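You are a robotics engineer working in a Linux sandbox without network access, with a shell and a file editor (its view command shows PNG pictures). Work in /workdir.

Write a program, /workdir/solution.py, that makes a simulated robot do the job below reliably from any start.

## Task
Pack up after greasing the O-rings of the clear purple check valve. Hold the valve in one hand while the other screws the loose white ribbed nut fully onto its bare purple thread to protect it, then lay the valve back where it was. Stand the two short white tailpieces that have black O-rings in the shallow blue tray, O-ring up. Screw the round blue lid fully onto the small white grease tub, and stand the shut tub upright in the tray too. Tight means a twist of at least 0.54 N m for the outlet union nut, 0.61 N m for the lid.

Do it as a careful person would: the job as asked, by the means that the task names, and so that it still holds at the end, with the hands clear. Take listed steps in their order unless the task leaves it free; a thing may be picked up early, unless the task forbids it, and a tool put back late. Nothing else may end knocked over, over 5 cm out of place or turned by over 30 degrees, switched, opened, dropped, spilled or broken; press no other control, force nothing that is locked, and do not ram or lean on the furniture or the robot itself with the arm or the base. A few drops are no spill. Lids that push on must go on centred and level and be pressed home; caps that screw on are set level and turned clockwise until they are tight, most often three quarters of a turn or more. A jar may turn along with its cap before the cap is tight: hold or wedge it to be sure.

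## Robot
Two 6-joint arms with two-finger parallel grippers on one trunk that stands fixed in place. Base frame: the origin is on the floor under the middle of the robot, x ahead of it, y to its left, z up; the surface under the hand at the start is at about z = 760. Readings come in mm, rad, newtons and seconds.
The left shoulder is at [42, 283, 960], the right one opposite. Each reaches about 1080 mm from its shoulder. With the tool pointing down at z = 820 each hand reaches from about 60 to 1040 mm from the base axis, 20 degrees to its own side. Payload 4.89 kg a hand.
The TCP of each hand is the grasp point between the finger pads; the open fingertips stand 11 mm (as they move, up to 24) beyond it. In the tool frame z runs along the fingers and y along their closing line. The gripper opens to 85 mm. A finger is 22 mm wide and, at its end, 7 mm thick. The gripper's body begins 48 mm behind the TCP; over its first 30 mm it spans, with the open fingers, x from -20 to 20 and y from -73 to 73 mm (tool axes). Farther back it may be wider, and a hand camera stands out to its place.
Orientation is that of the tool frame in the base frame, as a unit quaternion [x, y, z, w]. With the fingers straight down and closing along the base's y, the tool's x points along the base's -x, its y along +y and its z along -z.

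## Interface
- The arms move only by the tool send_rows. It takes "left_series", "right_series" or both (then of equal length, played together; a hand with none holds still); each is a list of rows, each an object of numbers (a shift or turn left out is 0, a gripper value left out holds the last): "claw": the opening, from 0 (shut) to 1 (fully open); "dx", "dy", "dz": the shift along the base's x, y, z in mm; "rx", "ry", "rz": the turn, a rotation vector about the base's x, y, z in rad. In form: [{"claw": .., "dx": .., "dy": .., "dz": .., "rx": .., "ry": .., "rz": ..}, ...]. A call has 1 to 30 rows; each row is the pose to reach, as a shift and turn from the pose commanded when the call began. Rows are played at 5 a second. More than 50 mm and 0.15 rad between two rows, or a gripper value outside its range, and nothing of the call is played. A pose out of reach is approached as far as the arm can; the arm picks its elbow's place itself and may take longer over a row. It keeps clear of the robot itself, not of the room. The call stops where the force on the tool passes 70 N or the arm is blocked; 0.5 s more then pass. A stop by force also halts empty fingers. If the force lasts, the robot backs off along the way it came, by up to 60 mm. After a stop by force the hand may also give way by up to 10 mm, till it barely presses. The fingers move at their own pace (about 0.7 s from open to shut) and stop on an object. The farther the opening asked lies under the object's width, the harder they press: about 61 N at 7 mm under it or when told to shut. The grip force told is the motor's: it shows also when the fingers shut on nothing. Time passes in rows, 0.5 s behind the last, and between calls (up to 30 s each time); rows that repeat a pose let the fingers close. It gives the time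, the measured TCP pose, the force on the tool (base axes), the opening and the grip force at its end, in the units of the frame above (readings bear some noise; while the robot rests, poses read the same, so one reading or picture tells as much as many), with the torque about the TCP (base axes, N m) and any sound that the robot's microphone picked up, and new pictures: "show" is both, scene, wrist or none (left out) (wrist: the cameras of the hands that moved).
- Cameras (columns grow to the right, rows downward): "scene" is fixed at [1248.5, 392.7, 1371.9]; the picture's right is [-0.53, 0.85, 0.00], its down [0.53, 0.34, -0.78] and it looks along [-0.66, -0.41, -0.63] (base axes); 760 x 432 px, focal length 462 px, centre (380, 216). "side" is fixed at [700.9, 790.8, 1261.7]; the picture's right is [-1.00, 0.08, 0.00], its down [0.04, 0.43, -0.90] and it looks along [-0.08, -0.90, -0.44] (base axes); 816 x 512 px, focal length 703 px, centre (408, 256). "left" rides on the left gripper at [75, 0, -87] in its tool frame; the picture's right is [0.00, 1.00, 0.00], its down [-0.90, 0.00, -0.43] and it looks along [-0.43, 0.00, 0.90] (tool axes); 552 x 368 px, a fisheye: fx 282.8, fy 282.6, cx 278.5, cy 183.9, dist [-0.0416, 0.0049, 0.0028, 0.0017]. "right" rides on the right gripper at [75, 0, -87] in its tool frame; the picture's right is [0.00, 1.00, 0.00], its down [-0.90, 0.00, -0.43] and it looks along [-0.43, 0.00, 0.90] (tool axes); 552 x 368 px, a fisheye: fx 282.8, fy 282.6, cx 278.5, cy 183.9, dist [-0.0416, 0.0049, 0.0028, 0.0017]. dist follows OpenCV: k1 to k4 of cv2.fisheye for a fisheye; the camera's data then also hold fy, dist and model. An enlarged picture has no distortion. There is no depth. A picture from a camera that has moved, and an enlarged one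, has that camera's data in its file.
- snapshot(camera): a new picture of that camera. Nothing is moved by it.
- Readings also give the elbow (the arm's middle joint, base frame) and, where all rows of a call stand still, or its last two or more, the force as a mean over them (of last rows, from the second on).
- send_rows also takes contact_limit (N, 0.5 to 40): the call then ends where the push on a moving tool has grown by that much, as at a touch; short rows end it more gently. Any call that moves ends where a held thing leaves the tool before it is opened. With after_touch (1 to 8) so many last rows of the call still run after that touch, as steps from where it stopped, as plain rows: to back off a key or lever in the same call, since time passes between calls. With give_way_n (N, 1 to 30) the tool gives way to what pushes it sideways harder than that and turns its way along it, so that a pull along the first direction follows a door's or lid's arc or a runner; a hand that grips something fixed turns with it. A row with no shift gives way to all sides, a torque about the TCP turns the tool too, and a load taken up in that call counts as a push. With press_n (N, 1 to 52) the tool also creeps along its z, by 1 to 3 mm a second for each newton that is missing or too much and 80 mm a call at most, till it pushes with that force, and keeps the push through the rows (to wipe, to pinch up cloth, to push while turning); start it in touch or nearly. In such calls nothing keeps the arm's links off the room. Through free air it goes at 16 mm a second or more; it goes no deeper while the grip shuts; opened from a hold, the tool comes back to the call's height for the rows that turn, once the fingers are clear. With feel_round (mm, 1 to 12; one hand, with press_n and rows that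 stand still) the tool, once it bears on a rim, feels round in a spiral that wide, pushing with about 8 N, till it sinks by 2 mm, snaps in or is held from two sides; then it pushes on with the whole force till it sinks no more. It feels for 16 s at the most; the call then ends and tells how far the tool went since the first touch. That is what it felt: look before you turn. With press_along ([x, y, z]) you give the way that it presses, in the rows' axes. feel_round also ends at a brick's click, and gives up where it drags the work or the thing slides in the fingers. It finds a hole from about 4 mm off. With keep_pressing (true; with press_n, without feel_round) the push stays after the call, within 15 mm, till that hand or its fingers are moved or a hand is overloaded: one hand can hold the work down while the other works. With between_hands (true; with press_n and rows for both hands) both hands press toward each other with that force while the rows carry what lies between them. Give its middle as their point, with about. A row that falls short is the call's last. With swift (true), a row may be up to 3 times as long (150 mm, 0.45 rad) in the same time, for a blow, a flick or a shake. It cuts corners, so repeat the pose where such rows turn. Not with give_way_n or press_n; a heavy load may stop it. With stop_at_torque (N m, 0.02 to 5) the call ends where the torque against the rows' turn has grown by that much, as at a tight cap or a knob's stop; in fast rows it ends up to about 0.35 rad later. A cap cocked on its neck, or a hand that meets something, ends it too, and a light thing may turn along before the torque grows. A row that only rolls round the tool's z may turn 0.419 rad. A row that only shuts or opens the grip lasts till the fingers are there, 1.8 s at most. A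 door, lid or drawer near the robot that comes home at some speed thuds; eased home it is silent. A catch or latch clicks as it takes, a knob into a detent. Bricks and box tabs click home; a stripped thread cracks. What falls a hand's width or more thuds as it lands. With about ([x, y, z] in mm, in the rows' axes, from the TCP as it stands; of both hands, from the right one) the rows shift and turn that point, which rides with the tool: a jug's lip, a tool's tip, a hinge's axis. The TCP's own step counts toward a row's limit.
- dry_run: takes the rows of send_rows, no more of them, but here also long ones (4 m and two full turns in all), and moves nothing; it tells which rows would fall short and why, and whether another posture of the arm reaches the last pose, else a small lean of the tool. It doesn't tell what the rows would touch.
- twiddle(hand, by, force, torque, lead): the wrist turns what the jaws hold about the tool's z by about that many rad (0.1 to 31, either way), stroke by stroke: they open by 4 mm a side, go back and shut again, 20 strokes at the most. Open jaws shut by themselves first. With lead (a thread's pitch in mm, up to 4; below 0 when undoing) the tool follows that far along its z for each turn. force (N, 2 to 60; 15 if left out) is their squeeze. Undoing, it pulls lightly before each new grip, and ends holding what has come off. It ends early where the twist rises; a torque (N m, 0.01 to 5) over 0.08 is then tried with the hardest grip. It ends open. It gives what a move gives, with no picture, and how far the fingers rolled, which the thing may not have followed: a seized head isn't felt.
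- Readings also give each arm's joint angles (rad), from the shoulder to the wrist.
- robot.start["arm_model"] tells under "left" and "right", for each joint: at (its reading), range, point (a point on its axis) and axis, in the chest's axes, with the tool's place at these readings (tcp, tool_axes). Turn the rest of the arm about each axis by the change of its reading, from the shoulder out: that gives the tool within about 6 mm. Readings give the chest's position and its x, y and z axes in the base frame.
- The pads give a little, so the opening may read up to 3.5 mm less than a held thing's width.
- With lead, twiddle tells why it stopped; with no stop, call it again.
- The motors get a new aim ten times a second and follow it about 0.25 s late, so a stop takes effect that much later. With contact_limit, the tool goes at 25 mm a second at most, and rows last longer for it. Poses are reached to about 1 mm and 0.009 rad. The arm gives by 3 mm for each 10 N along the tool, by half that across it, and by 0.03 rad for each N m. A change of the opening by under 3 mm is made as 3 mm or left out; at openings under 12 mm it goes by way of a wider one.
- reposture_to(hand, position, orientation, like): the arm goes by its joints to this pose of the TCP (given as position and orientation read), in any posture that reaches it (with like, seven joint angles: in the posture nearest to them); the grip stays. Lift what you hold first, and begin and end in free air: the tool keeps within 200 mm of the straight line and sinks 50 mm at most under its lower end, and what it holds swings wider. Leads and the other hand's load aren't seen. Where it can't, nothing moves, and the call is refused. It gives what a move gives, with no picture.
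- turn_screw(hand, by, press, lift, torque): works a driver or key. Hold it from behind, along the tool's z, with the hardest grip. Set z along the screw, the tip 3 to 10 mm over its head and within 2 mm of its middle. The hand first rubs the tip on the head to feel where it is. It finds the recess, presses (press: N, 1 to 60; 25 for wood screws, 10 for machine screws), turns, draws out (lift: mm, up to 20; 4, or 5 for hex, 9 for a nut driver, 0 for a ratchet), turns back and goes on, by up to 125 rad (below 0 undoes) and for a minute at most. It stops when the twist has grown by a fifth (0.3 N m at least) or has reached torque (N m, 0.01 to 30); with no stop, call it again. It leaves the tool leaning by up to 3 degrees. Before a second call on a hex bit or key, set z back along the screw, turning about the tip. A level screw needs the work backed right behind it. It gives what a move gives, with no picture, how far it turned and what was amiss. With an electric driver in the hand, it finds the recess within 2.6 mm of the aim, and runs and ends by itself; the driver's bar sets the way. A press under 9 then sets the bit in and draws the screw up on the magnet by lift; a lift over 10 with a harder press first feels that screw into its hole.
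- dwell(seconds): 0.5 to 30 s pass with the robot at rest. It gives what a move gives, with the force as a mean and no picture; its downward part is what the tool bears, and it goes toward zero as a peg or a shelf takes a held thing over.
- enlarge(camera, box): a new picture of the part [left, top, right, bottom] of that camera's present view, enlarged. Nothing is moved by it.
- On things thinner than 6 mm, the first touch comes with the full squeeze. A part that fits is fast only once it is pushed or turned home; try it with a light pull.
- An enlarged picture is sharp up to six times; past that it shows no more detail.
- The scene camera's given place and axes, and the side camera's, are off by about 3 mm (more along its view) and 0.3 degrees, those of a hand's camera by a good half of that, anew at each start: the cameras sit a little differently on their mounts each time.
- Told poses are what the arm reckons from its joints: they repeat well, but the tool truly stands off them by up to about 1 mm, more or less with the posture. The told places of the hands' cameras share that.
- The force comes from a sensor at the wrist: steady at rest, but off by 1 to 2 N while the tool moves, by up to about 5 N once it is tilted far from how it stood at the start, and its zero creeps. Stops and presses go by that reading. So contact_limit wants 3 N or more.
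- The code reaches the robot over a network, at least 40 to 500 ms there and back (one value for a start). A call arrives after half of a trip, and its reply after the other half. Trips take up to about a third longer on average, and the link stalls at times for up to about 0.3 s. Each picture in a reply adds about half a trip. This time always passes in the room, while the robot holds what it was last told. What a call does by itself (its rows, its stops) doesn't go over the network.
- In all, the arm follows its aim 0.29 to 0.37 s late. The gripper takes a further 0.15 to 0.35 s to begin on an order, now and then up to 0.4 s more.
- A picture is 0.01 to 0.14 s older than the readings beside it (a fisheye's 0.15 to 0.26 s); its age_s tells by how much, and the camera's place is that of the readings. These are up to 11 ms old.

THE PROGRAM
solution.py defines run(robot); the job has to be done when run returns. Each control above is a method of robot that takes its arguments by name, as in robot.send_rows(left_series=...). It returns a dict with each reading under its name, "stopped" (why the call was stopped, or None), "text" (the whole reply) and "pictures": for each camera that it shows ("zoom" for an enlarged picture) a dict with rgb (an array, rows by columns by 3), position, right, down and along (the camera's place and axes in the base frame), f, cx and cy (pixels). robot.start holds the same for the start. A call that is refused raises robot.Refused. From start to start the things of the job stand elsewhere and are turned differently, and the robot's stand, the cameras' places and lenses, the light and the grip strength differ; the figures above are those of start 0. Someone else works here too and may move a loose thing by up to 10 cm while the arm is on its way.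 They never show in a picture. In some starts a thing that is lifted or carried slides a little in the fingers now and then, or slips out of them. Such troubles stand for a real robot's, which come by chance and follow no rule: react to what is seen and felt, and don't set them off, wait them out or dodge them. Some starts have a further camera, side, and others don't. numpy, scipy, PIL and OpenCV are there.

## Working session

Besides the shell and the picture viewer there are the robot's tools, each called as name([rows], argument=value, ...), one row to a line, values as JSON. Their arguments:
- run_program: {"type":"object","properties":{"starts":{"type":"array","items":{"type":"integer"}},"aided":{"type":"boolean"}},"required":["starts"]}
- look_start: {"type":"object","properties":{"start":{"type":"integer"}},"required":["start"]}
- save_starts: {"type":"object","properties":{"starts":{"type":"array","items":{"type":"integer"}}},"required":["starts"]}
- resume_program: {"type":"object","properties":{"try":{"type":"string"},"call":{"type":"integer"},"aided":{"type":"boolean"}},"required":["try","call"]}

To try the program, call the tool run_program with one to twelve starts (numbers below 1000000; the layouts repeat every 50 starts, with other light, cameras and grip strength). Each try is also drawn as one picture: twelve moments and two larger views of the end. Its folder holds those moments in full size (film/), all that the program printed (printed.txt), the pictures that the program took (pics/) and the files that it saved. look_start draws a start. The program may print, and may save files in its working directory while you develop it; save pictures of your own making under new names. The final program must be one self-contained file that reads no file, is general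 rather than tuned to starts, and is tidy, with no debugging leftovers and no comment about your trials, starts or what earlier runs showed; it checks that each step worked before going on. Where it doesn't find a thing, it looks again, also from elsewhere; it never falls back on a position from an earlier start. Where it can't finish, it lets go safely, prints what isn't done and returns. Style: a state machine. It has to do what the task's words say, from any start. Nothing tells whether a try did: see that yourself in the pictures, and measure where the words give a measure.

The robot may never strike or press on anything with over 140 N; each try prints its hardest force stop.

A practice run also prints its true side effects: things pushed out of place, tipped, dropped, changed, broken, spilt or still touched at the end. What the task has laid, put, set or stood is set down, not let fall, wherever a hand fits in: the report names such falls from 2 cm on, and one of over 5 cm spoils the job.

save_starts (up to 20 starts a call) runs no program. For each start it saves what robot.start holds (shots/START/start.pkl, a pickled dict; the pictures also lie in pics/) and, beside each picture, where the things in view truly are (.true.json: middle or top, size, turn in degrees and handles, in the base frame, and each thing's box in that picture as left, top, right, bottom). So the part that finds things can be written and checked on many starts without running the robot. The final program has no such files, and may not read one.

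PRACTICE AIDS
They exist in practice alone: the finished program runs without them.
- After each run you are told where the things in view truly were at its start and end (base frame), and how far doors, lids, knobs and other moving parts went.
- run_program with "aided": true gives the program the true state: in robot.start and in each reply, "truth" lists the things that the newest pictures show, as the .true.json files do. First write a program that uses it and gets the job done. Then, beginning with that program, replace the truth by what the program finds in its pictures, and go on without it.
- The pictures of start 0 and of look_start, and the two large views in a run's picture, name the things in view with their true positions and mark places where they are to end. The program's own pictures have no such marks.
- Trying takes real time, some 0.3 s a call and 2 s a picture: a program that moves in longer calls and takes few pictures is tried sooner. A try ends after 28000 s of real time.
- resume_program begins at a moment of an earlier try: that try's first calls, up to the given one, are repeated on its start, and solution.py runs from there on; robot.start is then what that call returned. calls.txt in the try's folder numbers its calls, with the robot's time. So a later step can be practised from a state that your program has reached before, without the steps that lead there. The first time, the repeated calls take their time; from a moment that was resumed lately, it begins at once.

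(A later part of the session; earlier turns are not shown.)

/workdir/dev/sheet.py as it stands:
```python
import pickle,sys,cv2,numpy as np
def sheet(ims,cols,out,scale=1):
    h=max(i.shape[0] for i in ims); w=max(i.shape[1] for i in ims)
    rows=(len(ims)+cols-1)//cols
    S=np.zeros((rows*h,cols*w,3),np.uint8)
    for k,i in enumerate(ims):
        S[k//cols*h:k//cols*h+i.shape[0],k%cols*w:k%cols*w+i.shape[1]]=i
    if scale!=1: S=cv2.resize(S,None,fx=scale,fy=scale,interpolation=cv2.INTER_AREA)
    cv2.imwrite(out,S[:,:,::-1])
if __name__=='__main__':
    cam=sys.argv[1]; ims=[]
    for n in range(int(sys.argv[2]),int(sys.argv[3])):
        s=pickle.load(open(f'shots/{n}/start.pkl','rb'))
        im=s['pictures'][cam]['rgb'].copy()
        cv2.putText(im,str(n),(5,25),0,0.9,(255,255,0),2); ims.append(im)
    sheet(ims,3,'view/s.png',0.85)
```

```bash
cd /workdir; cat src/h_job.py
```

```text
# ---------------------------------------------------------------- screwing

class Joint:
    """A cap in one hand, and the neck that it goes on."""

    def __init__(self, bench, hand, cap, body, thread, turned=0.0):
        self.bench, self.hand, self.cap, self.body, self.thread = bench, hand, cap, body, thread
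        self.holder = bench.other(hand)
        self.idle_torque = hand.twist_felt
        self.turned = turned

    @property
    def neck(self):
        pose = self.holder.held if self.holder.load is self.body else self.body.pose
        return pose.shifted(self.thread.end * pose.z)

    @property
    def depth(self):
        return float((self.neck.at - self.hand.held.at) @ self.neck.z)

    def sight(self, roll):
        """Measure the neck with the camera straight above it."""
        hand, holder = self.hand, self.holder
        for _ in range(3):
            neck = self.neck
            pose = hand.with_roll(Pose(neck.at + 70 * Z, aim(0.0)), roll)
            pose = pose.shifted(-pose.axes[:, 0] * hand.mount.at[0])
            self.bench.travel(hand, raised(pose, self.bench.safe_height(hand, pose)), settle=3)
            holder.check_load()
            if holder.load is self.body:
                found = measure_held(hand.look(neck.at, 55), self.thread.neck, holder.held, holder.pose.axes)
                if found.support < 0.7:
                    raise Mishap(f"the {self.body.name}'s bare thread does not show in the {holder.name} hand")
                holder.grip = holder.pose.inverse() * found.pose
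            else:
                self.bench.locate(hand, self.body)
            if apart(neck.at, self.neck.at) < 9:
                return self.neck.at
        raise Mishap(f"the {self.body.name} does not stay put")

    def find_neck(self):
        """Two looks from opposite sides cancel the camera's error, and tell it."""
        first, second = self.sight(np.pi - ROLL_LIMIT), self.sight(-ROLL_LIMIT)
        error = (second - first) / 2 * [1, 1, 0]
        if np.linalg.norm(error) < 4:
            self.hand.camera_error = self.hand.camera_error + error @ self.hand.pose.axes
            if self.holder.load is self.body:
                self.holder.grip = self.holder.grip.shifted(-error @ self.holder.pose.axes)
            else:
                self.body.pose = self.body.pose.shifted(-error)

    def coaxial(self, depth):
        """The tool's pose that has the cap level on the neck's axis, that far down it."""
        neck, held = self.neck, self.hand.held
        return Pose(neck.at - depth * neck.z, swing(held.z, neck.z) @ held.axes) * self.hand.grip.inverse()

    @property
    def on_thread(self):
        return self.thread.start / 2 < self.depth < self.thread.start + 5

    def set_cap(self):
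        """Lower the cap over the neck till it rests on the thread."""
        hand, thread = self.hand, self.thread
        for _ in range(4):
            self.find_neck()
            hand.check_grip()
            hand.move(self.coaxial(-30.0), settle=0)
            hand.align(self.coaxial(-8.0), 0.4)
            self.idle_torque = hand.torque()
            hand.feel(self.coaxial(thread.start + 9), 1.5, limit=4.0)
            if not self.on_thread:
                hand.check_grip(thread.cap)
                if abs(self.depth) < thread.start / 2:
                    hand.send([{}] * 3, press_n=10.0, feel_round=4.0)
            if self.on_thread:
                self.cap.fitted = True
                return
            hand.move(hand.pose.shifted(35 * Z))
        raise Mishap(f"the {self.cap.name} does not go onto the {self.body.name}")

    def cap_fell_on(self):
        """Whether the cap has slipped out of the fingers onto the neck."""
        hand, cap = self.hand, self.cap
        if cap.pose or cap.fitted or not self.body.pose or apart(cap.lost_at, self.neck.at) > 15:
            return False
        hand.move(hand.pose.shifted(15 * Z), opening=FULL_OPENING, settle=2)
        guess = self.neck.shifted(-self.thread.start * self.neck.z)
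        cap.fitted = measure_held(hand.look(guess.at, 55), self.thread.cap, guess, hand.pose.axes).support > 0.6
        return cap.fitted

    def take_cap(self):
        """Measure the cap on the neck, and shut the open fingers on its middle."""
        hand, cap = self.hand, self.cap
        for _ in range(2):
            cap.pose = hand.find_between(cap, self.thread.cap, cap.pose)
            if angle(cap.pose.z, self.neck.z) < 0.05:
                cap.pose = standing(cap.pose.at, self.neck.z)
            hand.align(pinch_pose(cap.part, cap.pose, swing(hand.pose.z, -cap.pose.z) @ hand.pose.axes), 0.7)
            if hand.grasp(cap, cap.part.width):
                return
            hand.fingers(cap.part.width + 16)
        raise Mishap(f"the {cap.name} was lost while turning it")

    def come_to_cap(self):
        """Take hold of a cap that is on the neck already."""
        hand, cap, neck = self.hand, self.cap, self.neck
        cap.pose = neck.shifted(-(self.thread.seat - 3) * neck.z)
        above = pinch_pose(cap.part, cap.pose, aim(0.0)).shifted((cap.part.height + 8) * Z)
        above = hand.with_roll(above, -2.0)
        hand.move(hand.reachable(Pose(np.r_[hand.pose.at[:2], above.at[2] + 20], hand.pose.axes)),
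                  above.shifted(20 * Z), above, opening=cap.part.width + 20, settle=2)
        self.idle_torque = hand.twist_felt
        self.take_cap()

    def regrip(self):
        """Open, turn back, and take the cap again."""
        self.holder.check_load()
        self.hand.let_go(16.0)
        self.hand.roll_to(-ROLL_LIMIT)
        self.holder.check_load()
        self.take_cap()

    def turn(self, by, step, **options):
        """Turn the cap on, as far as one call and the wrist allow; tells whether it was stopped."""
        hand = self.hand
        if hand.roll > ROLL_LIMIT - 0.1 or np.hypot(*hand.reading("ft_force")[:2]) > 14:
            self.regrip()
        begun = hand.roll
        stopped = hand.twist(min(by, ROLL_LIMIT - begun, 30 * step - 1e-3), step, hand.held, **options)
        self.turned += hand.roll - begun
        return stopped

    def run_down(self):
        """Turn the cap down till it meets something, slowly as it nears its seat."""
        limit = max(self.turned, self.thread.run) + 14
        for _ in range(50):
            left = self.thread.run - self.turned
            by, step = (left, 0.14) if left > 0.5 else (1.0, 0.033)
            if self.turn(by, step, press_n=6.0, stop_at_torque=0.25):
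                return
            if self.turned > limit:
                break
        raise Mishap(f"the {self.cap.name} turns without getting tight")

    def tighten(self):
        """Add twist in small steps till it is well over what is asked; returns the twist reached."""
        torques = [0.0]
        while len(torques) < 30 and (len(torques) < 7 or max(torques) > 0.2):
            missing = self.thread.tight + TORQUE_MARGIN - torques[-1]
            if missing < 0:
                return torques[-1]
            self.turn(np.clip(0.07 * missing, 0.025, 0.05), 0.03)
            torques.append((self.hand.twist_felt + self.hand.torque()) / 2 - self.idle_torque)
        return np.mean(torques[-5:])

    def screw_home(self):
        for _ in range(6):
            self.run_down()
            torque = self.tighten()
            if torque > self.thread.tight + 0.05:
                print(f"the {self.cap.name} is tight at {torque:.2f} N m")
                return
        raise Mishap(f"the {self.cap.name} does not get tight")

    def unscrew(self):
        """Turn a cap that has jammed back off the thread."""
        hand = self.hand
        hand.link.call("twiddle", hand=hand.name, by=-min(31.0, self.turned + 2.0), force=40.0, lead=-3.0)
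        hand.fingers(0.0)
        self.turned = 0.0

    def leave_cap(self):
        """Open the fingers and lift them off the cap."""
        self.hand.let_go(16.0)
        self.hand.move(self.hand.pose.shifted(60 * Z), settle=0)

    def hand_over(self):
        """The holder lets go of the tub and draws back; the other hand keeps it by its lid."""
        hand, holder = self.hand, self.holder
        hand.check_grip(self.thread.cap)
        holder.let_go(20.0)
        hand.hold(self.body, hand.held.shifted(-LID_SEAT * hand.held.z))
        holder.move(holder.pose.shifted(-STAND_OFF * holder.pose.z), settle=0)
        self.bench.park(holder)

    def part(self):
        """Take the hands apart without dropping anything."""
        hand, holder, cap = self.hand, self.holder, self.cap
        if holder.load is self.bench.tub:
            if not hand.load:
                hand.move(hand.pose.shifted(40 * Z), opening=FULL_OPENING)
                self.come_to_cap()
            self.hand_over()
        elif not (hand.load and cap.fitted):
            hand.move(hand.reachable(hand.pose.shifted(40 * Z)), settle=0)
        elif cap is self.bench.lid and hand.pose.at[2] > TABLE + 90:
            hand.hold(self.body, hand.held.shifted(-LID_SEAT * hand.held.z))
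        elif cap is self.bench.lid or hand.feel(hand.pose.shifted(35 * Z), 2.0, limit=8.0):
            self.leave_cap()
        else:
            cap.fitted = False


# ---------------------------------------------------------------- the job

STATE_LIMIT = 120
MISHAP_LIMIT = 12
SURVEY_LIMIT = 4


class Job:
    """The state machine: each state is a method that returns the next state."""

    def __init__(self, robot):
        self.bench = Bench(robot)
        self.rescue = Rescue(self.bench)
        self.joint = None
        self.nut_tight = self.valve_back = self.lid_tight = False
        self.nut_turned = 0.0

    def run(self):
        state, mishaps = self.survey, 0
        for _ in range(STATE_LIMIT):
            try:
                state = state()
            except Mishap as mishap:
                print(f"{state.__name__}: {mishap}")
                mishaps += 1
                state = self.recover if mishaps <= MISHAP_LIMIT else self.give_up
            if state is None:
                return
        self.give_up()

    def undone(self):
        bench = self.bench
        steps = {"screw the nut tight": self.nut_tight,
                 "lay the valve back": self.valve_back,
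                 "stand both tailpieces in the tray": all(map(bench.stowed, bench.tailpieces)),
                 "screw the lid tight": self.lid_tight,
                 "stand the tub in the tray": self.lid_tight and bench.stowed(bench.tub)}
        return [step for step, done in steps.items() if not done]

    # ---- finding out what is to do

    def survey(self):
        bench, valve = self.bench, self.bench.valve
        self.nut_tight = self.nut_tight and bench.nut.fitted
        valve.kind = "capped valve" if bench.nut.fitted else "valve"
        bench.tub.kind = "tub" if bench.lid.fitted else "open tub"
        for attempt in range(SURVEY_LIMIT):
            self.rescue.survey(bench.tour(attempt))
            if self.valve_back and valve.pose:
                self.valve_back = apart(valve.pose.at, valve.home.at) < 40
            missing = [thing for thing in bench.things if not thing.pose and not (thing is valve and self.valve_back)]
            if not missing:
                return self.choose
        print("not found: " + ", ".join(thing.name for thing in missing))
        return self.give_up

    def choose(self):
        bench = self.bench
        if bench.carrying():
            return self.lay_valve if bench.carrying().load is bench.valve else self.put_down
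        if any(thing.upset for thing in bench.things):
            return self.stand_up
        if not self.valve_back:
            return self.take_valve
        if not all(map(bench.stowed, bench.tailpieces)):
            return self.stow
        if not bench.lid.fitted:
            return self.take_lid
        if not self.lid_tight:
            return self.take_tub
        return self.inspect if bench.stowed(bench.tub) else self.stow

    # ---- the valve and its nut

    def take_valve(self):
        bench, (left, right) = self.bench, self.bench.hands
        if not bench.nut.fitted and bench.plan_grasp(right, bench.nut, 0.0)[0] > 25:
            bench.bring_near(right, bench.nut)
        hand = left if bench.plan_grasp(left, bench.valve, 0.0)[1] else right
        bench.take(hand, bench.valve)
        if self.nut_tight or hand is right:
            return self.lay_valve
        hold = bench.holding_pose(left, right, np.array([590.0, -10.0, TABLE]))
        left.move(raised(left.pose, TABLE + 170), hold)
        self.joint = Joint(bench, right, bench.nut, bench.valve, NUT_THREAD, self.nut_turned * bench.nut.fitted)
        return self.retake_cap if bench.nut.fitted else self.take_nut

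    def take_nut(self):
        bench, right = self.bench, self.joint.hand
        bench.take(right, bench.nut)
        neck = self.joint.neck.at
        beside = neck + 70 * Z + min(190.0, apart(neck, right.pose.at)) * heading(bearing(right.pose.at - neck))
        right.move(raised(right.pose, TABLE + 125), right.reachable(Pose(beside, right.pose.axes)), settle=0)
        self.joint.set_cap()
        return self.screw_nut

    def screw_nut(self):
        bench, joint = self.bench, self.joint
        joint.screw_home()
        joint.hand.check_grip()
        if joint.turned < NUT_THREAD.run - 4 and joint.depth < NUT_THREAD.seat - 3:
            joint.unscrew()
            raise Mishap("the nut jammed before it was home")
        self.nut_tight, bench.valve.kind = True, "capped valve"
        slid = joint.depth - NUT_THREAD.seat
        joint.holder.hold(bench.valve, joint.holder.held.shifted(-slid * joint.neck.z))
        joint.leave_cap()
        bench.park(joint.hand)
        self.joint = None
        return self.lay_valve

    def lay_valve(self):
        bench, hand, home = self.bench, self.bench.carrying(), self.bench.valve.home
        for thing in bench.things:
            if thing is not bench.tray and any(apart(thing.pose.at, post) < post[2] + thing.part.radius
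                                               for post in valve_posts(home)):
                bench.park(hand)
                bench.bring_near(bench.other(hand), thing)
        target = Pose(home.at, aim(bearing(home.z)))
        target = target.shifted(-target.axes @ hand.grip.at)
        hand.move(hand.reachable(raised(hand.pose, TABLE + 170)), raised(target, TABLE + 170))
        bench.set_down(hand, target)
        bench.locate(hand, bench.valve)
        bench.park(hand)
        laid = bench.valve.pose
        self.valve_back = self.nut_tight and apart(laid.at, home.at) < 32 and angle(laid.z, home.z) < 0.35
        return self.choose

    # ---- the tray

    def carrier(self, thing):
        """The hand that reaches both the thing and the tray best."""
        points = np.array([thing.pose.at, self.bench.tray.pose.at])
        return min(self.bench.hands, key=lambda hand: max(np.linalg.norm(points[:, :2] - hand.base[:2], axis=1)))

    def slot(self, hand, thing):
        """The thing's place in the tray, chosen so that what follows has room too."""
        bench = self.bench
        others = [other for other in (*bench.tailpieces, bench.tub) if other is not thing]
        jobs = [(thing.part, hand)] + [(other.part, self.carrier(other)) for other in others if not bench.stowed(other)]
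        posts = [post for other in others if bench.stowed(other) for post in other.posts()]
        return plan_slots(bench.tray.pose, jobs, posts)[0]

    def stow(self):
        bench = self.bench
        thing = next(thing for thing in (*bench.tailpieces, bench.tub) if not bench.stowed(thing))
        hand = self.carrier(thing)
        bench.park(bench.other(hand))
        foot, posts = self.slot(hand, thing), bench.obstacles(hand, [thing])

        def cost(tilt):
            puts = pinch_poses(hand, thing.part, standing(foot), tilt)
            put_cost = best_pose(hand, puts, thing.part.width + 11, posts)[0]
            return bench.plan_grasp(hand, thing, tilt)[0] + put_cost + 4 * tilt

        bench.take(hand, thing, min(TILTS, key=cost))
        for _ in range(3):
            bench.travel(hand, raised(bench.plan_put(hand, foot).shifted(55 * Z), TABLE + 150), settle=2)
            planned, foot = foot, bench.locate_tray(hand).place(foot)
            if apart(planned, foot) < 15:
                hand.move(bench.plan_put(hand, foot).shifted(55 * Z), settle=2)
                hand.check_grip()
                bench.set_down(hand, bench.plan_put(hand, foot))
                bench.locate(hand, thing)
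                return self.choose
        raise Mishap("the tray does not stay put")

    # ---- the tub and its lid

    def take_lid(self):
        bench = self.bench
        tub, lid = bench.tub.pose.at, bench.lid.pose.at
        hand = min(bench.hands, key=lambda hand: max(apart(hand.base, tub) + 75, apart(hand.base, lid)))
        bench.take(hand, bench.lid)
        self.joint = Joint(bench, hand, bench.lid, bench.tub, LID_THREAD)
        self.joint.set_cap()
        return self.start_lid

    def start_lid(self):
        """Run the lid down on the table, till the tub turns along with it."""
        bench, joint, hand = self.bench, self.joint, self.joint.hand
        bench.tub.kind = "tub"
        if np.linalg.norm(pinch_pose(bench.lid.part, hand.held, hand.pose.axes).at - hand.pose.at) > 3.5:
            joint.regrip()
        for _ in range(2):
            joint.turn(2.8, 0.14, press_n=20.0, stop_at_torque=0.4)
        hand.hold(bench.tub, hand.held.shifted(-LID_SEAT * hand.held.z))
        self.joint = None
        return self.hold_tub

    def take_tub(self):
        bench = self.bench
        bench.take(bench.nearest_hand(bench.tub.pose.at), bench.tub)
        return self.hold_tub

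    def hold_tub(self):
        """Lift the tub by its lid, and take its body with the other hand."""
        bench, tub = self.bench, self.bench.tub
        hand = bench.carrying()
        holder = bench.other(hand)
        waist = bench.holding_pose(holder, hand, np.array([640.0, 0.0, TABLE]))
        foot = waist.at - TUB_WAIST * Z
        bench.travel(hand, hand.with_roll(Pose(foot + hand.grip.at[2] * Z, aim(0.0)), -2.0))
        holder.move(waist.shifted(-STAND_OFF * waist.z), waist.shifted(-65 * waist.z), opening=FULL_OPENING)
        hand.check_grip()
        hand.align(Pose(foot, swing(hand.held.z, Z) @ hand.held.axes) * hand.grip.inverse(), 1.0)
        tub.pose, lid_pose = hand.held, hand.held.shifted(LID_SEAT * hand.held.z)
        if holder.feel(waist) or not holder.grasp(tub, 2 * tub.part.radius):
            if holder.opening < 30:
                bench.lid.fitted, tub.pose = False, None
                hand.hold(bench.lid, lid_pose)
            holder.fingers(FULL_OPENING)
            holder.move(waist.shifted(-STAND_OFF * waist.z))
            raise Mishap("the tub could not be held")
        hand.hold(bench.lid, lid_pose)
        self.joint = Joint(bench, hand, bench.lid, tub, LID_THREAD, LID_THREAD.run)
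        return self.screw_lid

    def screw_lid(self):
        self.joint.screw_home()
        self.lid_tight = True
        self.joint.hand_over()
        self.joint = None
        return self.put_down

    # ---- ends

    def put_down(self):
        self.bench.put_aside(self.bench.carrying())
        return self.choose

    def retake_cap(self):
        self.joint.come_to_cap()
        return self.screw_nut if self.joint.cap is self.bench.nut else self.start_lid

    def stand_up(self):
        self.rescue.quarter_turn(next(thing for thing in self.bench.things if thing.upset))
        return self.choose

    def inspect(self):
        """See that all three still stand in the tray."""
        bench = self.bench
        hand = bench.nearest_hand(bench.tray.pose.at)
        bench.park(bench.other(hand))
        bench.look_down(hand, bench.tray.middle, 150.0)
        bench.locate_tray(hand)
        for thing in (*bench.tailpieces, bench.tub):
            bench.locate(hand, thing)
        for hand in bench.hands:
            bench.park(hand)
        return self.choose if self.undone() else self.finish

    def finish(self):
        print("done: the valve is capped and back; the tailpieces and the shut tub stand in the tray")
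        return None

    def recover(self):
        """Free the hands, whatever they were doing; a new survey then tells how things stand."""
        bench, joint = self.bench, self.joint
        for hand in bench.hands:
            hand.check_load()
        if joint:
            if joint.cap_fell_on():
                return self.retake_cap
            if joint.cap is bench.nut:
                self.nut_turned = joint.turned
            joint.part()
            self.joint = None
        for hand in bench.hands:
            if hand.pose.at[2] < TABLE + 150:
                hand.play(hand.line(hand.pose, hand.reachable(hand.pose.shifted(40 * Z)), 20.0))
        return self.survey

    def give_up(self):
        """Lower what is held onto the table, draw the hands back and tell what is left to do."""
        bench, joint = self.bench, self.joint
        for hand in (joint.hand, joint.holder) if joint else bench.hands:
            try:
                if hand.load and hand.load.fitted and bench.other(hand).load:
                    joint.leave_cap()
                if hand.load:
                    bench.abandon(hand)
                bench.park(hand)
            except Mishap as mishap:
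                print(f"give_up: {mishap}")
        print("not done: " + ("; ".join(self.undone()) or "the last check"))
        return None


def run(robot):
    Job(robot).run()
```

```bash
cd /workdir; cat src/a_head.py src/e_room.py; grep -n "==\|slipped\|ANY" runs/020_start872/log.txt | cut -c1-200
```

```text
"""Pack up after greasing a check valve's O-rings.

The left hand holds the valve upright while the right screws the loose nut on, and lays it
back. The two tailpieces go into the tray. One hand screws the lid onto the tub and tightens
it while the other holds the tub; then the tub is stood in the tray. The steps are the states
of the class Job, at the end of this file.

Lengths are in mm, angles in rad, forces in N and torques in N m, all in the base frame.
"""
from collections import namedtuple

import cv2
import numpy as np
from scipy.spatial.transform import Rotation

X, Y, Z = np.eye(3)
TABLE = 760.0
TABLE_CORNER = 250.0                        # the top lies where x - |y| is more than this
BENCH = (200.0, 1200.0, -500.0, 500.0)      # x and y limits of the area that is searched
VALVES = ("valve", "capped valve")          # the valve with its thread bare, and with the nut on


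# ---------------------------------------------------------------- geometry

def unit(v):
    return v / np.linalg.norm(v, axis=-1, keepdims=True)


def rot(vector):
    return Rotation.from_rotvec(vector).as_matrix()


def rotvec(matrix):
    return Rotation.from_matrix(matrix).as_rotvec()


def angle(a, b):
    return np.arctan2(np.linalg.norm(np.cross(a, b)), a @ b)


def swing(a, b):
    """The shortest rotation that takes direction a to direction b."""
    normal = np.cross(a, b)
    if np.linalg.norm(normal) < 1e-9:
        normal = np.cross(a, X if abs(a[0]) < 0.9 else Y)
    return rot(unit(normal) * angle(a, b))


def heading(yaw):
    return np.array([np.cos(yaw), np.sin(yaw), 0.0])


def bearing(v):
    return np.arctan2(v[1], v[0])


def level(point, height=0.0):
    """The point moved to that height above the table."""
    return np.array([point[0], point[1], TABLE + height])


def apart(a, b):
    return np.hypot(a[0] - b[0], a[1] - b[1])


def aim(yaw, tilt=0.0, camera_ahead=False):
    """Tool axes whose fingers lean by tilt from straight down toward the heading yaw."""
    axes = rot(Z * yaw) @ rot(-Y * tilt) @ np.diag([-1.0, 1.0, -1.0])
    return axes @ np.diag([-1.0, -1.0, 1.0]) if camera_ahead else axes


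class Pose(namedtuple("Pose", "at axes")):
    """A place and its axes (as columns). A round part's origin is the middle of its foot."""

    @property
    def z(self):
        return self.axes[:, 2]

    def __mul__(self, other):
        return Pose(self.at + self.axes @ other.at, self.axes @ other.axes)

    def inverse(self):
        return Pose(-self.axes.T @ self.at, self.axes.T)

    def place(self, points):
        return self.at + np.asarray(points) @ self.axes.T

    def shifted(self, shift):
        return Pose(self.at + shift, self.axes)

    def turned(self, turn, about):
        return Pose(about + turn @ (self.at - about), turn @ self.axes)


def standing(at, axis=Z):
    return Pose(np.asarray(at, float), swing(Z, axis))


# ---------------------------------------------------------------- things and the room between them

# width: between the fingers. radius, height: the room it takes. pinch: where the pads take it,
# above its foot. tips: how far above its foot the fingertips stay. sight: the radius that a close
# look takes in. support: how much of its outline has to show. held: its outline in the fingers.
Part = namedtuple("Part", "width radius height pinch tips sight support held")

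PARTS = {
    "valve": Part(60.5, 31.0, 61.0, 30.5, 12.0, 105.0, 0.4, None),
    "capped valve": Part(60.5, 31.0, 61.0, 30.5, 12.0, 105.0, 0.4, None),
    "nut": Part(61.5, 31.5, 29.0, 14.5, 3.5, 55.0, 0.7, "held nut"),
    "tailpiece": Part(49.4, 25.0, 32.0, 29.0, 17.0, 55.0, 0.7, "tailpiece"),
    "lid": Part(54.0, 27.0, 15.0, 8.0, 2.0, 55.0, 0.6, "lid"),
    "open tub": Part(48.6, 32.0, 43.0, 37.0, 30.0, 55.0, 0.6, "open tub"),
    "tub": Part(54.0, 32.0, 46.5, 39.5, 31.5, 55.0, 0.45, "tub"),
    "tray": Part(120.0, 0.0, 20.0, 0.0, 0.0, 130.0, 0.35, None),
}
TRAY_INSIDE = np.array([82.0, 57.0])    # half length and half width
TRAY_FLOOR = 4.0
VALVE_PINCH = 10.0                      # along its axis, from the middle of its body
HOLD_HEIGHT = 230.0                     # a level hand's wrist hangs clear of the bench at this height
STAND_OFF = 110.0                       # how far back a level hand waits
ALL_ROUND = np.radians(np.arange(-180, 180, 15))
TILTS = np.radians([0, 6, 12, 18, 24, 29, 34, 39, 45])

# neck, cap: the outlines of the bare neck and of the cap on it. end: how far the neck's end is
# from its part's origin. start: how far the cap drops over the neck before the thread takes.
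# run: how far it then turns, at least. seat: how far down the neck it ends. tight: the twist asked.
Thread = namedtuple("Thread", "neck cap end start run seat tight")

NUT_THREAD = Thread("valve end", "held nut", 63.0, 5.5, 19.0, 16.0, 0.54)
LID_THREAD = Thread("open tub", "lid top", 43.0, 8.5, 3.5, 11.5, 0.61)
TORQUE_MARGIN = 0.28                            # how far over "tight" a cap is turned
LID_SEAT = LID_THREAD.end - LID_THREAD.seat     # heights above the tub's foot
TUB_WAIST = 12.0


class Thing:
    """A thing of the job, and where it is."""

    def __init__(self, name, kind):
        self.name, self.kind = name, kind
        self.pose = None        # unknown till it has been spotted
        self.home = None        # where it was first picked up
        self.lost_at = None     # where it was last, if it has gone from there
        self.fitted = False     # a cap that has gone onto its neck is no longer a thing of its own

    @property
    def part(self):
        return PARTS[self.kind]

    @property
    def upset(self):
        """Whether a thing that should stand is leaning, on its side or upside down."""
        return bool(self.pose) and self.kind not in VALVES and self.pose.z[2] < 0.975

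    @property
    def middle(self):
        return self.pose.place(self.part.height / 2 * Z * (self.kind not in VALVES))

    def lose(self, place):
        self.pose, self.lost_at = None, place

    def posts(self):
        """Upright cylinders (x, y, radius, top) that cover the thing."""
        part, pose = self.part, self.pose
        if self.kind in VALVES:
            return valve_posts(pose)
        if self.kind == "tray":
            u, v = TRAY_INSIDE + 1.5
            rim = [(a, b, 0) for a in np.linspace(-u, u, 29) for b in (-v, v)]
            rim += [(a, b, 0) for a in (-u, u) for b in np.linspace(-v, v, 21)]
            return [(*point[:2], 2.0, TABLE + part.height) for point in pose.place(rim)]
        if self.upset:
            return [(*self.middle[:2], part.radius + 5, self.middle[2] + part.radius)]
        return [(*pose.at[:2], part.radius, pose.at[2] + part.height)]


def valve_posts(pose):
    return [(*pose.place(s * Z)[:2], 33.0, TABLE + 62.0) for s in np.linspace(-58, 58, 7)]


def find_clutter(views):
    """Posts for whatever coloured or dark stands on the bench: the space that no view sees through."""
    plain = []
    for view in views:
        odd = ((view.layers["colour"] > 0.3) | (view.layers["light"] < -0.9)).astype(np.uint8)
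        view.layers["odd"] = cv2.morphologyEx(odd, cv2.MORPH_CLOSE, np.ones((9, 9), np.uint8)).astype(np.float32)
    heights = np.arange(15.0, 170.0, 10.0)
    for height in heights:
        points = grid(BENCH, 6.0, height)
        odd = np.array([view.sample("odd", view.project(points)) for view in views])
        plain.append(np.any(odd < 0.3, axis=0) | (np.sum(odd >= 0.3, axis=0) < len(views) - 2))
    solid = ~np.array(plain)
    tops = np.max(solid * heights[:, None, None], axis=0)
    keep = solid[:7].any(axis=0) & (solid.sum(axis=0) > 1)
    return np.c_[points[keep][:, :2], np.full(keep.sum(), 6.0), TABLE + tops[keep] + 12.0]


def clearance(balls, posts):
    """The smallest gap between balls (x, y, z, radius) that come down from above and the posts."""
    beside = np.linalg.norm(balls[:, None, :2] - posts[None, :, :2], axis=2) - posts[:, 2]
    above = balls[:, 2, None] - posts[:, 3]
    gaps = np.where(above > 0, np.hypot(np.maximum(beside, 0), above), beside) - balls[:, 3, None]
    return float(np.min(gaps, initial=100.0))


def hand_balls(hand, pose, joints, opening):
    """Balls that outline the fingers, the gripper with its camera, and the wrist."""
    tip, half = tip_length(opening), opening / 2
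    quarter = [(11, half, tip_length(opening - 10), 0), (11, half + 7, tip, 0), (0, half + 7, tip, 0),
               (6, half + 10, tip - 22, 6), (6, half + 17, tip - 45, 9), (8, half + 19, -60, 12), (8, 22, -60, 12)]
    balls = [(i * x, j * y, z, r) for x, y, z, r in quarter for i in (-1, 1) for j in (-1, 1)]
    balls = np.array(balls + [(0, 0, -110, 42), (0, 0, -170, 42), (78, 0, -92, 24), (-48, 0, -105, 32)], float)
    balls[:, :3] = pose.place(balls[:, :3])
    points = hand.arm.forward(joints)[1]
    wrist = [points[5], points[4], points[3], (points[3] + points[4]) / 2, (2 * points[3] + points[2]) / 3]
    return np.vstack([balls, np.c_[wrist, np.full(5, 58.0)]])


def pinch_pose(part, foot, axes):
    """The tool's pose with these axes on a part that stands at the pose foot."""
    tilt = angle(axes[:, 2], -foot.z)
    room = part.pinch - part.tips
    depth = max(4.5, (room - 11.0 * np.sin(tilt)) / np.cos(tilt))
    aside = np.clip(11.0 - (room - depth * np.cos(tilt)) / (np.sin(tilt) + 1e-6), 0.0, 7.0) * (depth == 4.5)
    back = tip_length(part.width) - depth
    return Pose(foot.place(part.pinch * Z) + axes @ [aside * np.sign(axes[:, 0] @ foot.z), 0.0, -back], axes)


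def raised(pose, height):
    """The tool's pose drawn back along its fingers, at a slope of 45 degrees or more, to that height."""
    back = -pose.z if pose.z[2] < -0.7 else Z
    return pose.shifted(back / back[2] * max(0.0, height - pose.at[2]))


def carried(pose, before, after):
    """The pose moved along with a thing that went from before to after."""
    return pose.turned(swing(before.z, after.z), before.at).shifted(after.at - before.at)


def best_pose(hand, poses, opening, posts):
    """Of the poses that the hand can come down to, the freest and handiest, as (cost, pose)."""
    best = np.inf, None
    for pose in poses:
        joints, approach = hand.arm.solve(pose), raised(pose.shifted(45.0 * Z), TABLE + 170)
        if joints is None or abs(joints[5]) > ROLL_LIMIT or hand.arm.solve(approach) is None:
            continue
        near = posts[np.linalg.norm(posts[:, :2] - pose.at[:2], axis=1) < 420]
        balls = hand_balls(hand, pose, joints, opening)
        gap = min(clearance(balls, near), np.min((balls[:, 2] - balls[:, 3])[balls[:, 3] > 10]) - TABLE)
        cost = (max(0.0, 16 - gap) + 5 * max(0.0, 2 - gap) + 12 * max(0.0, 0.55 - joints[2])
                + 0.5 * abs(joints[5] - hand.joints[5]))
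        if cost < best[0]:
            best = cost, pose
    return best


def pinch_poses(hand, part, foot, tilt):
    """Tool poses on a standing part: from any side for an upright tool, facing outward for a leaning one."""
    yaws = bearing(foot.at - hand.base) + (ALL_ROUND if tilt < 0.05 else np.radians(np.arange(-75, 76, 12.5)))
    return [pinch_pose(part, foot, aim(yaw, tilt, tilt > 0)) for yaw in yaws]


def tilt_needed(hand, points):
    """About how far the tool has to lean outward to reach down to the points."""
    reaches = np.hypot(800 + 100 * np.cos(TILTS) + 242 * np.sin(TILTS), 133)
    distance = np.linalg.norm(points[..., :2] - hand.base[:2], axis=-1)
    return np.interp(distance, np.r_[reaches, reaches[-1] + 100], np.r_[TILTS, 4.0])


def plan_slots(tray, jobs, posts):
    """Places in the tray for the jobs (part, hand), in their order.

    They keep off the walls, off each other and off the posts, leave room for the fingers,
    and need as little lean of the tool as may be.
    """
    random = np.random.default_rng(0)
    margins = np.array([[part.radius - (3.5 if part is PARTS["tailpiece"] else 0)] for part, _ in jobs])
    room = TRAY_INSIDE - margins
    places = random.uniform(-1, 1, (6000, len(jobs), 2)) * room
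    for spread in (12.0, 6.0, 3.0, 1.5, 0.0):
        spots = tray.place(np.pad(places, ((0, 0), (0, 0), (0, 1))))[..., :2]
        gaps = list(np.min(room - np.abs(places), axis=2).T + 2.0)
        cost = np.zeros(len(places))
        others = [(post[:2], post[2]) for post in posts]
        for k, (part, hand) in enumerate(jobs):
            spot = spots[:, k]
            tilt = tilt_needed(hand, spot)
            cost += 9 * tilt + 80 * np.maximum(0, tilt - 0.62)
            gaps += [np.linalg.norm(spot - at, axis=1) - part.radius - radius for at, radius in others]
            if others:
                across = bearing(tray.at - hand.base) + np.radians([60, 75, 105, 120])
                fingers = [(part.width / 2 + 7) * heading(yaw)[:2] for yaw in across]
                beside = [[np.linalg.norm(spot + side * finger - at, axis=1) - radius - 8
                           for at, radius in others for side in (-1, 1)] for finger in fingers]
                gaps.append(np.min(beside, axis=1).max(axis=0))
            others.append((spot, part.radius))
        cost += np.sum(np.exp(np.minimum((9.0 - np.array(gaps)) / 2.5, 20)), axis=0)
        order = np.argsort(cost)
        places = np.repeat(places[order[:60]], 50, axis=0)
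        places = np.clip(places + random.normal(0, 1, places.shape) * spread, -room, room)
    return [level(spot, TRAY_FLOOR) for spot in spots[order[0]]]


def on_table(points, margin=0.0):
    return points[..., 0] - np.abs(points[..., 1]) > TABLE_CORNER + np.sqrt(2) * margin


def free_spots(wish, posts):
    """Places on the table round the wish, those first that are near it and far from the posts."""
    points = grid(around(wish, 130.0), 10.0, 0.0).reshape(-1, 3)
    points = points[on_table(points, 90.0)]
    gaps = np.min(np.linalg.norm(points[:, None, :2] - posts[:, :2], axis=2) - posts[:, 2], axis=1, initial=100.0)
    return points[np.argsort(0.35 * np.linalg.norm(points[:, :2] - wish[:2], axis=1) - gaps)]
1:== survey  #0
29:== take_valve  #14
47:== take_nut  #24
85:== screw_nut  #43
233:== lay_valve  #105
256:== stow  #114
292:== stow  #133
325:== take_lid  #151
342: ! find_neck: the lid slipped out of the left hand
343: ! set_cap: the lid slipped out of the left hand
344: ! take_lid: the lid slipped out of the left hand
345:== recover  #159
348:== survey  #160
375:   ANY lid place [534.0, -10.0, 760.0] -> mid [538.9, -7.3, 766.2] z [0.0, 0.0, 1.0] support 0.94 hits 197 cpu 9.7 TRUE [539.0, -7.0, 767.0] yaw -57.0 tilt 0
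384:== take_lid  #179
401: ! find_neck: the lid slipped out of the right hand
402: ! set_cap: the lid slipped out of the right hand
403: ! take_lid: the lid slipped out of the right hand
404:== recover  #187
407:== survey  #188
434:   ANY lid place [531.3, -74.4, 760.0] -> mid [512.6, -65.4, 785.8] z [-0.21, 0.98, 0.01] support 0.03 hits 12 cpu 2.2 TRUE [456.0, -78.0, 787.0] yaw 17.0 tilt 90
445:   ANY lid place [912.0, 18.0, 760.0] -> mid [898.6, 25.8, 787.4] z [0.76, 0.65, 0.03] support 0.30 hits 117 cpu 11.1 TRUE [456.0, -78.0, 787.0] yaw 17.0 tilt 90
456:   ANY lid place [912.0, 124.0, 764.0] -> mid [897.1, 127.0, 790.9] z [-0.68, 0.73, 0.07] support 0.30 hits 73 cpu 10.0 TRUE [456.0, -78.0, 787.0] yaw 17.0 tilt 90
491:   ANY lid place [531.3, -74.4, 760.0] -> mid [508.7, -85.6, 788.3] z [0.08, 1.0, -0.04] support 0.05 hits 21 cpu 2.0 TRUE [456.0, -78.0, 787.0] yaw 17.0 tilt 90
502:   ANY lid place [922.0, 20.0, 764.0] -> mid [916.0, 26.5, 777.5] z [0.0, 0.0, -1.0] support 0.31 hits 119 cpu 9.5 TRUE [456.0, -78.0, 787.0] yaw 17.0 tilt 90
513:   ANY lid place [890.0, 118.0, 760.0] -> mid [893.2, 124.7, 787.6] z [0.71, -0.71, -0.0] support 0.34 hits 131 cpu 8.1 TRUE [456.0, -78.0, 787.0] yaw 17.0 tilt 90
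524:   ANY lid place [938.0, 120.0, 764.0] -> mid [920.5, 113.3, 769.2] z [-0.28, 0.44, 0.85] support 0.23 hits 49 cpu 12.3 TRUE [456.0, -78.0, 787.0] yaw 17.0 tilt 90
559:   ANY lid place [531.3, -74.4, 760.0] -> mid [511.8, -78.0, 786.2] z [0.06, 1.0, -0.02] support 0.06 hits 22 cpu 2.1 TRUE [456.0, -78.0, 787.0] yaw 17.0 tilt 90
570:   ANY lid place [920.0, 24.0, 764.0] -> mid [919.0, 26.0, 771.7] z [0.0, 0.0, -1.0] support 0.31 hits 121 cpu 13.4 TRUE [456.0, -78.0, 787.0] yaw 17.0 tilt 90
581:   ANY lid place [1000.0, -500.0, 760.0] -> mid [1001.4, -492.2, 764.7] z [0.0, 0.0, -1.0] support 0.13 hits 52 cpu 8.6 TRUE [456.0, -78.0, 787.0] yaw 17.0 tilt 90
592:   ANY lid place [1060.0, -384.0, 760.0] -> mid [1050.6, -373.8, 786.4] z [0.99, -0.1, 0.03] support 0.17 hits 66 cpu 6.9 TRUE [456.0, -78.0, 787.0] yaw 17.0 tilt 90
627:   ANY lid place [912.0, 72.0, 764.0] -> mid [928.4, 70.1, 766.5] z [0.0, 0.0, -1.0] support 0.28 hits 109 cpu 8.5 TRUE [456.0, -78.0, 787.0] yaw 17.0 tilt 90
638:   ANY lid place [531.3, -74.4, 760.0] -> mid [506.4, -62.2, 785.8] z [0.33, -0.94, 0.0] support 0.05 hits 21 cpu 1.7 TRUE [456.0, -78.0, 787.0] yaw 17.0 tilt 90
649:   ANY lid place [920.0, 22.0, 764.0] -> mid [900.6, 24.7, 788.5] z [0.75, 0.66, -0.0] support 0.32 hits 125 cpu 8.3 TRUE [456.0, -78.0, 787.0] yaw 17.0 tilt 90
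660:   ANY lid place [284.0, 8.0, 760.0] -> mid [270.1, -7.2, 790.4] z [-0.7, -0.71, 0.1] support 0.19 hits 74 cpu 7.5 TRUE [456.0, -78.0, 787.0] yaw 17.0 tilt 90
669:== give_up  #341
```

```bash
cd /workdir; cat dev/t_pick.py; cat dev/lib.py; cat dev/data.py; sed -n 404,436p runs/020_start872/log.txt | cut -c1-200; ls runs/020_start872/pics | head -80
```

```text
# t_pick.py RUNPREFIX start#call ... [H]
from t_show import *
ims=[]; H=400; C={}
for a in sys.argv[2:]:
    if '#' not in a: H=int(a); continue
    s,n=a.split('#'); run=f'{sys.argv[1]}_start{s}'
    C.setdefault(run,None); C[run]=C[run] or list(fits(run))
    for f in C[run]:
        if f['n']==int(n):
            im=draw(f['view'],f['kind'],f['pose']); im=cv2.resize(im,None,fx=H/max(im.shape),fy=H/max(im.shape),interpolation=cv2.INTER_AREA)
            cv2.putText(im,f"{a} {f['kind']} {f['support']:.2f}",(4,16),0,0.55,(255,255,0),2); ims.append(im)
sheet(ims,max(1,1600//H),'/workdir/view/a.png')
import sys,glob,pickle,json,time; sys.path.insert(0,'/workdir/dev')
from data import *
from sheet import sheet
exec(''.join(open(f).read() for f in sorted(glob.glob('/workdir/src/[a-z]_*.py'))))
def pics(run):
    return sorted(f.split('/')[-1][:-5] for f in glob.glob(f'/workdir/runs/{run}/pics/*.json') if 'true' not in f)
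def draw(view,kind,pose,col=(255,0,0),im=None):
    im=view.picture['rgb'].copy() if im is None else im
    eye=pose.inverse().place(view.eye)
    for e in OUTLINES[kind]:
        P=edge_points(e,eye)[0]
        if len(P):
            for u in view.project(pose.place(P)): cv2.circle(im,(int(round(u[0]*16)),int(round(u[1]*16))),20,col,-1,cv2.LINE_AA,4)
    return im
import json,pickle,numpy as np
def start(n):
    s=pickle.load(open(f'/workdir/shots/{n}/start.pkl','rb')); T={}
    for c in s['pictures']:
        for t in json.load(open(f'/workdir/shots/{n}/pics/000_{c}.true.json'))['things']: T[t['name']]=t
    g=lambda k:np.array(T[k].get('centre',T[k].get('top')))
    V=g('clear check valve')
    P=dict(valve=V,nut=np.r_[V[:2]+[172,-31],789],tail1=np.r_[g('outlet tailpiece')[:2],792],tail2=np.r_[g('inlet tailpiece')[:2],792],lid=np.r_[g('lid')[:2],775],tub=np.r_[g('grease tub')[:2],803],tray=g('parts tray'),sign=g('red desk sign'))
    return s,P,T
import cv2,glob
def pic(run,name):
    f=glob.glob(f'/workdir/runs/{run}/pics/{name}.json')[0]
    c={k:(np.array(v) if isinstance(v,list) else v) for k,v in json.load(open(f)).items()}
    c['rgb']=cv2.imread(f[:-4]+'png')[:,:,::-1].copy(); return c
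== recover  #187
 - part  #187
   #188 t=443.3 R n=1  p=[530.7, -74.5, 910.1] F=[-0.2, -1.1, -0.2] T=[0.14, -0.02, 0.0] o=0.0 g=34.6 j6=-0.682 
== survey  #188
 - park ['left'] #188
 - park ['right'] #188
   #189 t=446.1 R n=9  p=[470.3, -330.3, 1040.6] F=[0.3, 0.0, -0.1] T=[-0.01, 0.05, 0.0] o=85.0 g=0.0 j6=-0.11 
   #190 snapshot {'camera': 'scene'}
   #191 snapshot {'camera': 'side'}
   #192 t=449.6 L n=7  p=[419.9, 90.0, 1030.1] F=[-0.4, 0.6, -1.7] T=[-0.1, -0.07, -0.01] o=85.0 g=0.1 j6=0.464 
   #193 snapshot {'camera': 'left'}
   #194 t=452.9 L n=9  p=[720.5, 169.7, 1030.1] F=[-1.0, 0.4, -1.8] T=[-0.08, -0.16, 0.0] o=85.0 g=0.0 j6=-0.131 
   #195 snapshot {'camera': 'left'}
 - park ['left'] #195
   #196 t=456.0 L n=8  p=[469.5, 330.0, 1040.3] F=[-0.8, 0.1, -1.3] T=[-0.03, -0.12, 0.0] o=85.0 g=0.0 j6=-0.108 
   #197 t=458.4 R n=7  p=[420.1, -90.1, 1029.7] F=[0.2, -1.0, 0.0] T=[0.13, 0.03, 0.01] o=85.0 g=0.1 j6=0.464 
   #198 snapshot {'camera': 'right'}
   #199 t=461.7 R n=9  p=[720.1, -169.9, 1029.8] F=[-0.7, -0.2, -0.1] T=[0.03, -0.1, 0.0] o=85.0 g=0.1 j6=-0.131 
   #200 snapshot {'camera': 'right'}
 - park ['right'] #200
   #201 t=464.8 R n=8  p=[469.4, -330.1, 1039.8] F=[0.0, -0.5, 0.4] T=[0.09, 0.02, 0.0] o=85.0 g=0.0 j6=-0.115 
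 - survey [''] #201
 - examine ['lid', ''] #201
 - park ['left'] #201
   #202 t=472.4 R n=14  p=[531.9, -74.0, 890.5] F=[-0.6, -0.6, 0.8] T=[0.07, -0.1, 0.02] o=85.0 g=0.0 j6=1.868 
   #203 enlarge {'camera': 'right', 'box': [192, 75, 365, 248]}
   #204 t=477.7 R n=19  p=[531.2, -74.6, 890.3] F=[-0.2, -0.4, 0.0] T=[0.06, -0.03, 0.01] o=85.0 g=0.1 j6=-0.229 
   #205 enlarge {'camera': 'right', 'box': [192, 74, 365, 248]}
   #206 t=483.0 R n=19  p=[531.6, -74.5, 889.9] F=[-0.1, 0.2, 0.2] T=[-0.03, -0.02, 0.0] o=85.0 g=0.1 j6=-2.337 
   #207 enlarge {'camera': 'right', 'box': [192, 74, 366, 248]}
   ANY lid place [531.3, -74.4, 760.0] -> mid [512.6, -65.4, 785.8] z [-0.21, 0.98, 0.01] support 0.03 hits 12 cpu 2.2 TRUE [456.0, -78.0, 787.0] yaw 17.0 tilt 90
     -> [('lid', None, None, None)]
 - examine ['lid', ''] #207
000_left.json
000_left.png
000_right.json
000_right.png
000_scene.json
000_scene.png
000_side.json
000_side.png
003_scene.json
003_scene.png
004_side.json
004_side.png
006_left.json
006_left.png
009_left.json
009_left.png
013_right.json
013_right.png
015_right.json
015_right.png
020_zoom.json
020_zoom.png
023_zoom.json
023_zoom.png
025_zoom.json
025_zoom.png
033_zoom.json
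033_zoom.png
036_zoom.json
036_zoom.png
044_zoom.json
044_zoom.png
047_zoom.json
047_zoom.png
048_zoom.json
048_zoom.png
067_zoom.json
067_zoom.png
076_zoom.json
076_zoom.png
085_zoom.json
085_zoom.png
127_zoom.json
127_zoom.png
140_zoom.json
140_zoom.png
144_zoom.json
144_zoom.png
146_zoom.json
146_zoom.png
153_zoom.json
153_zoom.png
155_zoom.json
155_zoom.png
163_zoom.json
163_zoom.png
165_zoom.json
165_zoom.png
167_zoom.json
167_zoom.png
173_zoom.json
173_zoom.png
175_zoom.json
175_zoom.png
182_zoom.json
182_zoom.png
185_zoom.json
185_zoom.png
187_zoom.json
187_zoom.png
194_scene.json
194_scene.png
195_side.json
195_side.png
197_left.json
197_left.png
199_left.json
199_left.png
202_right.json
202_right.png
```

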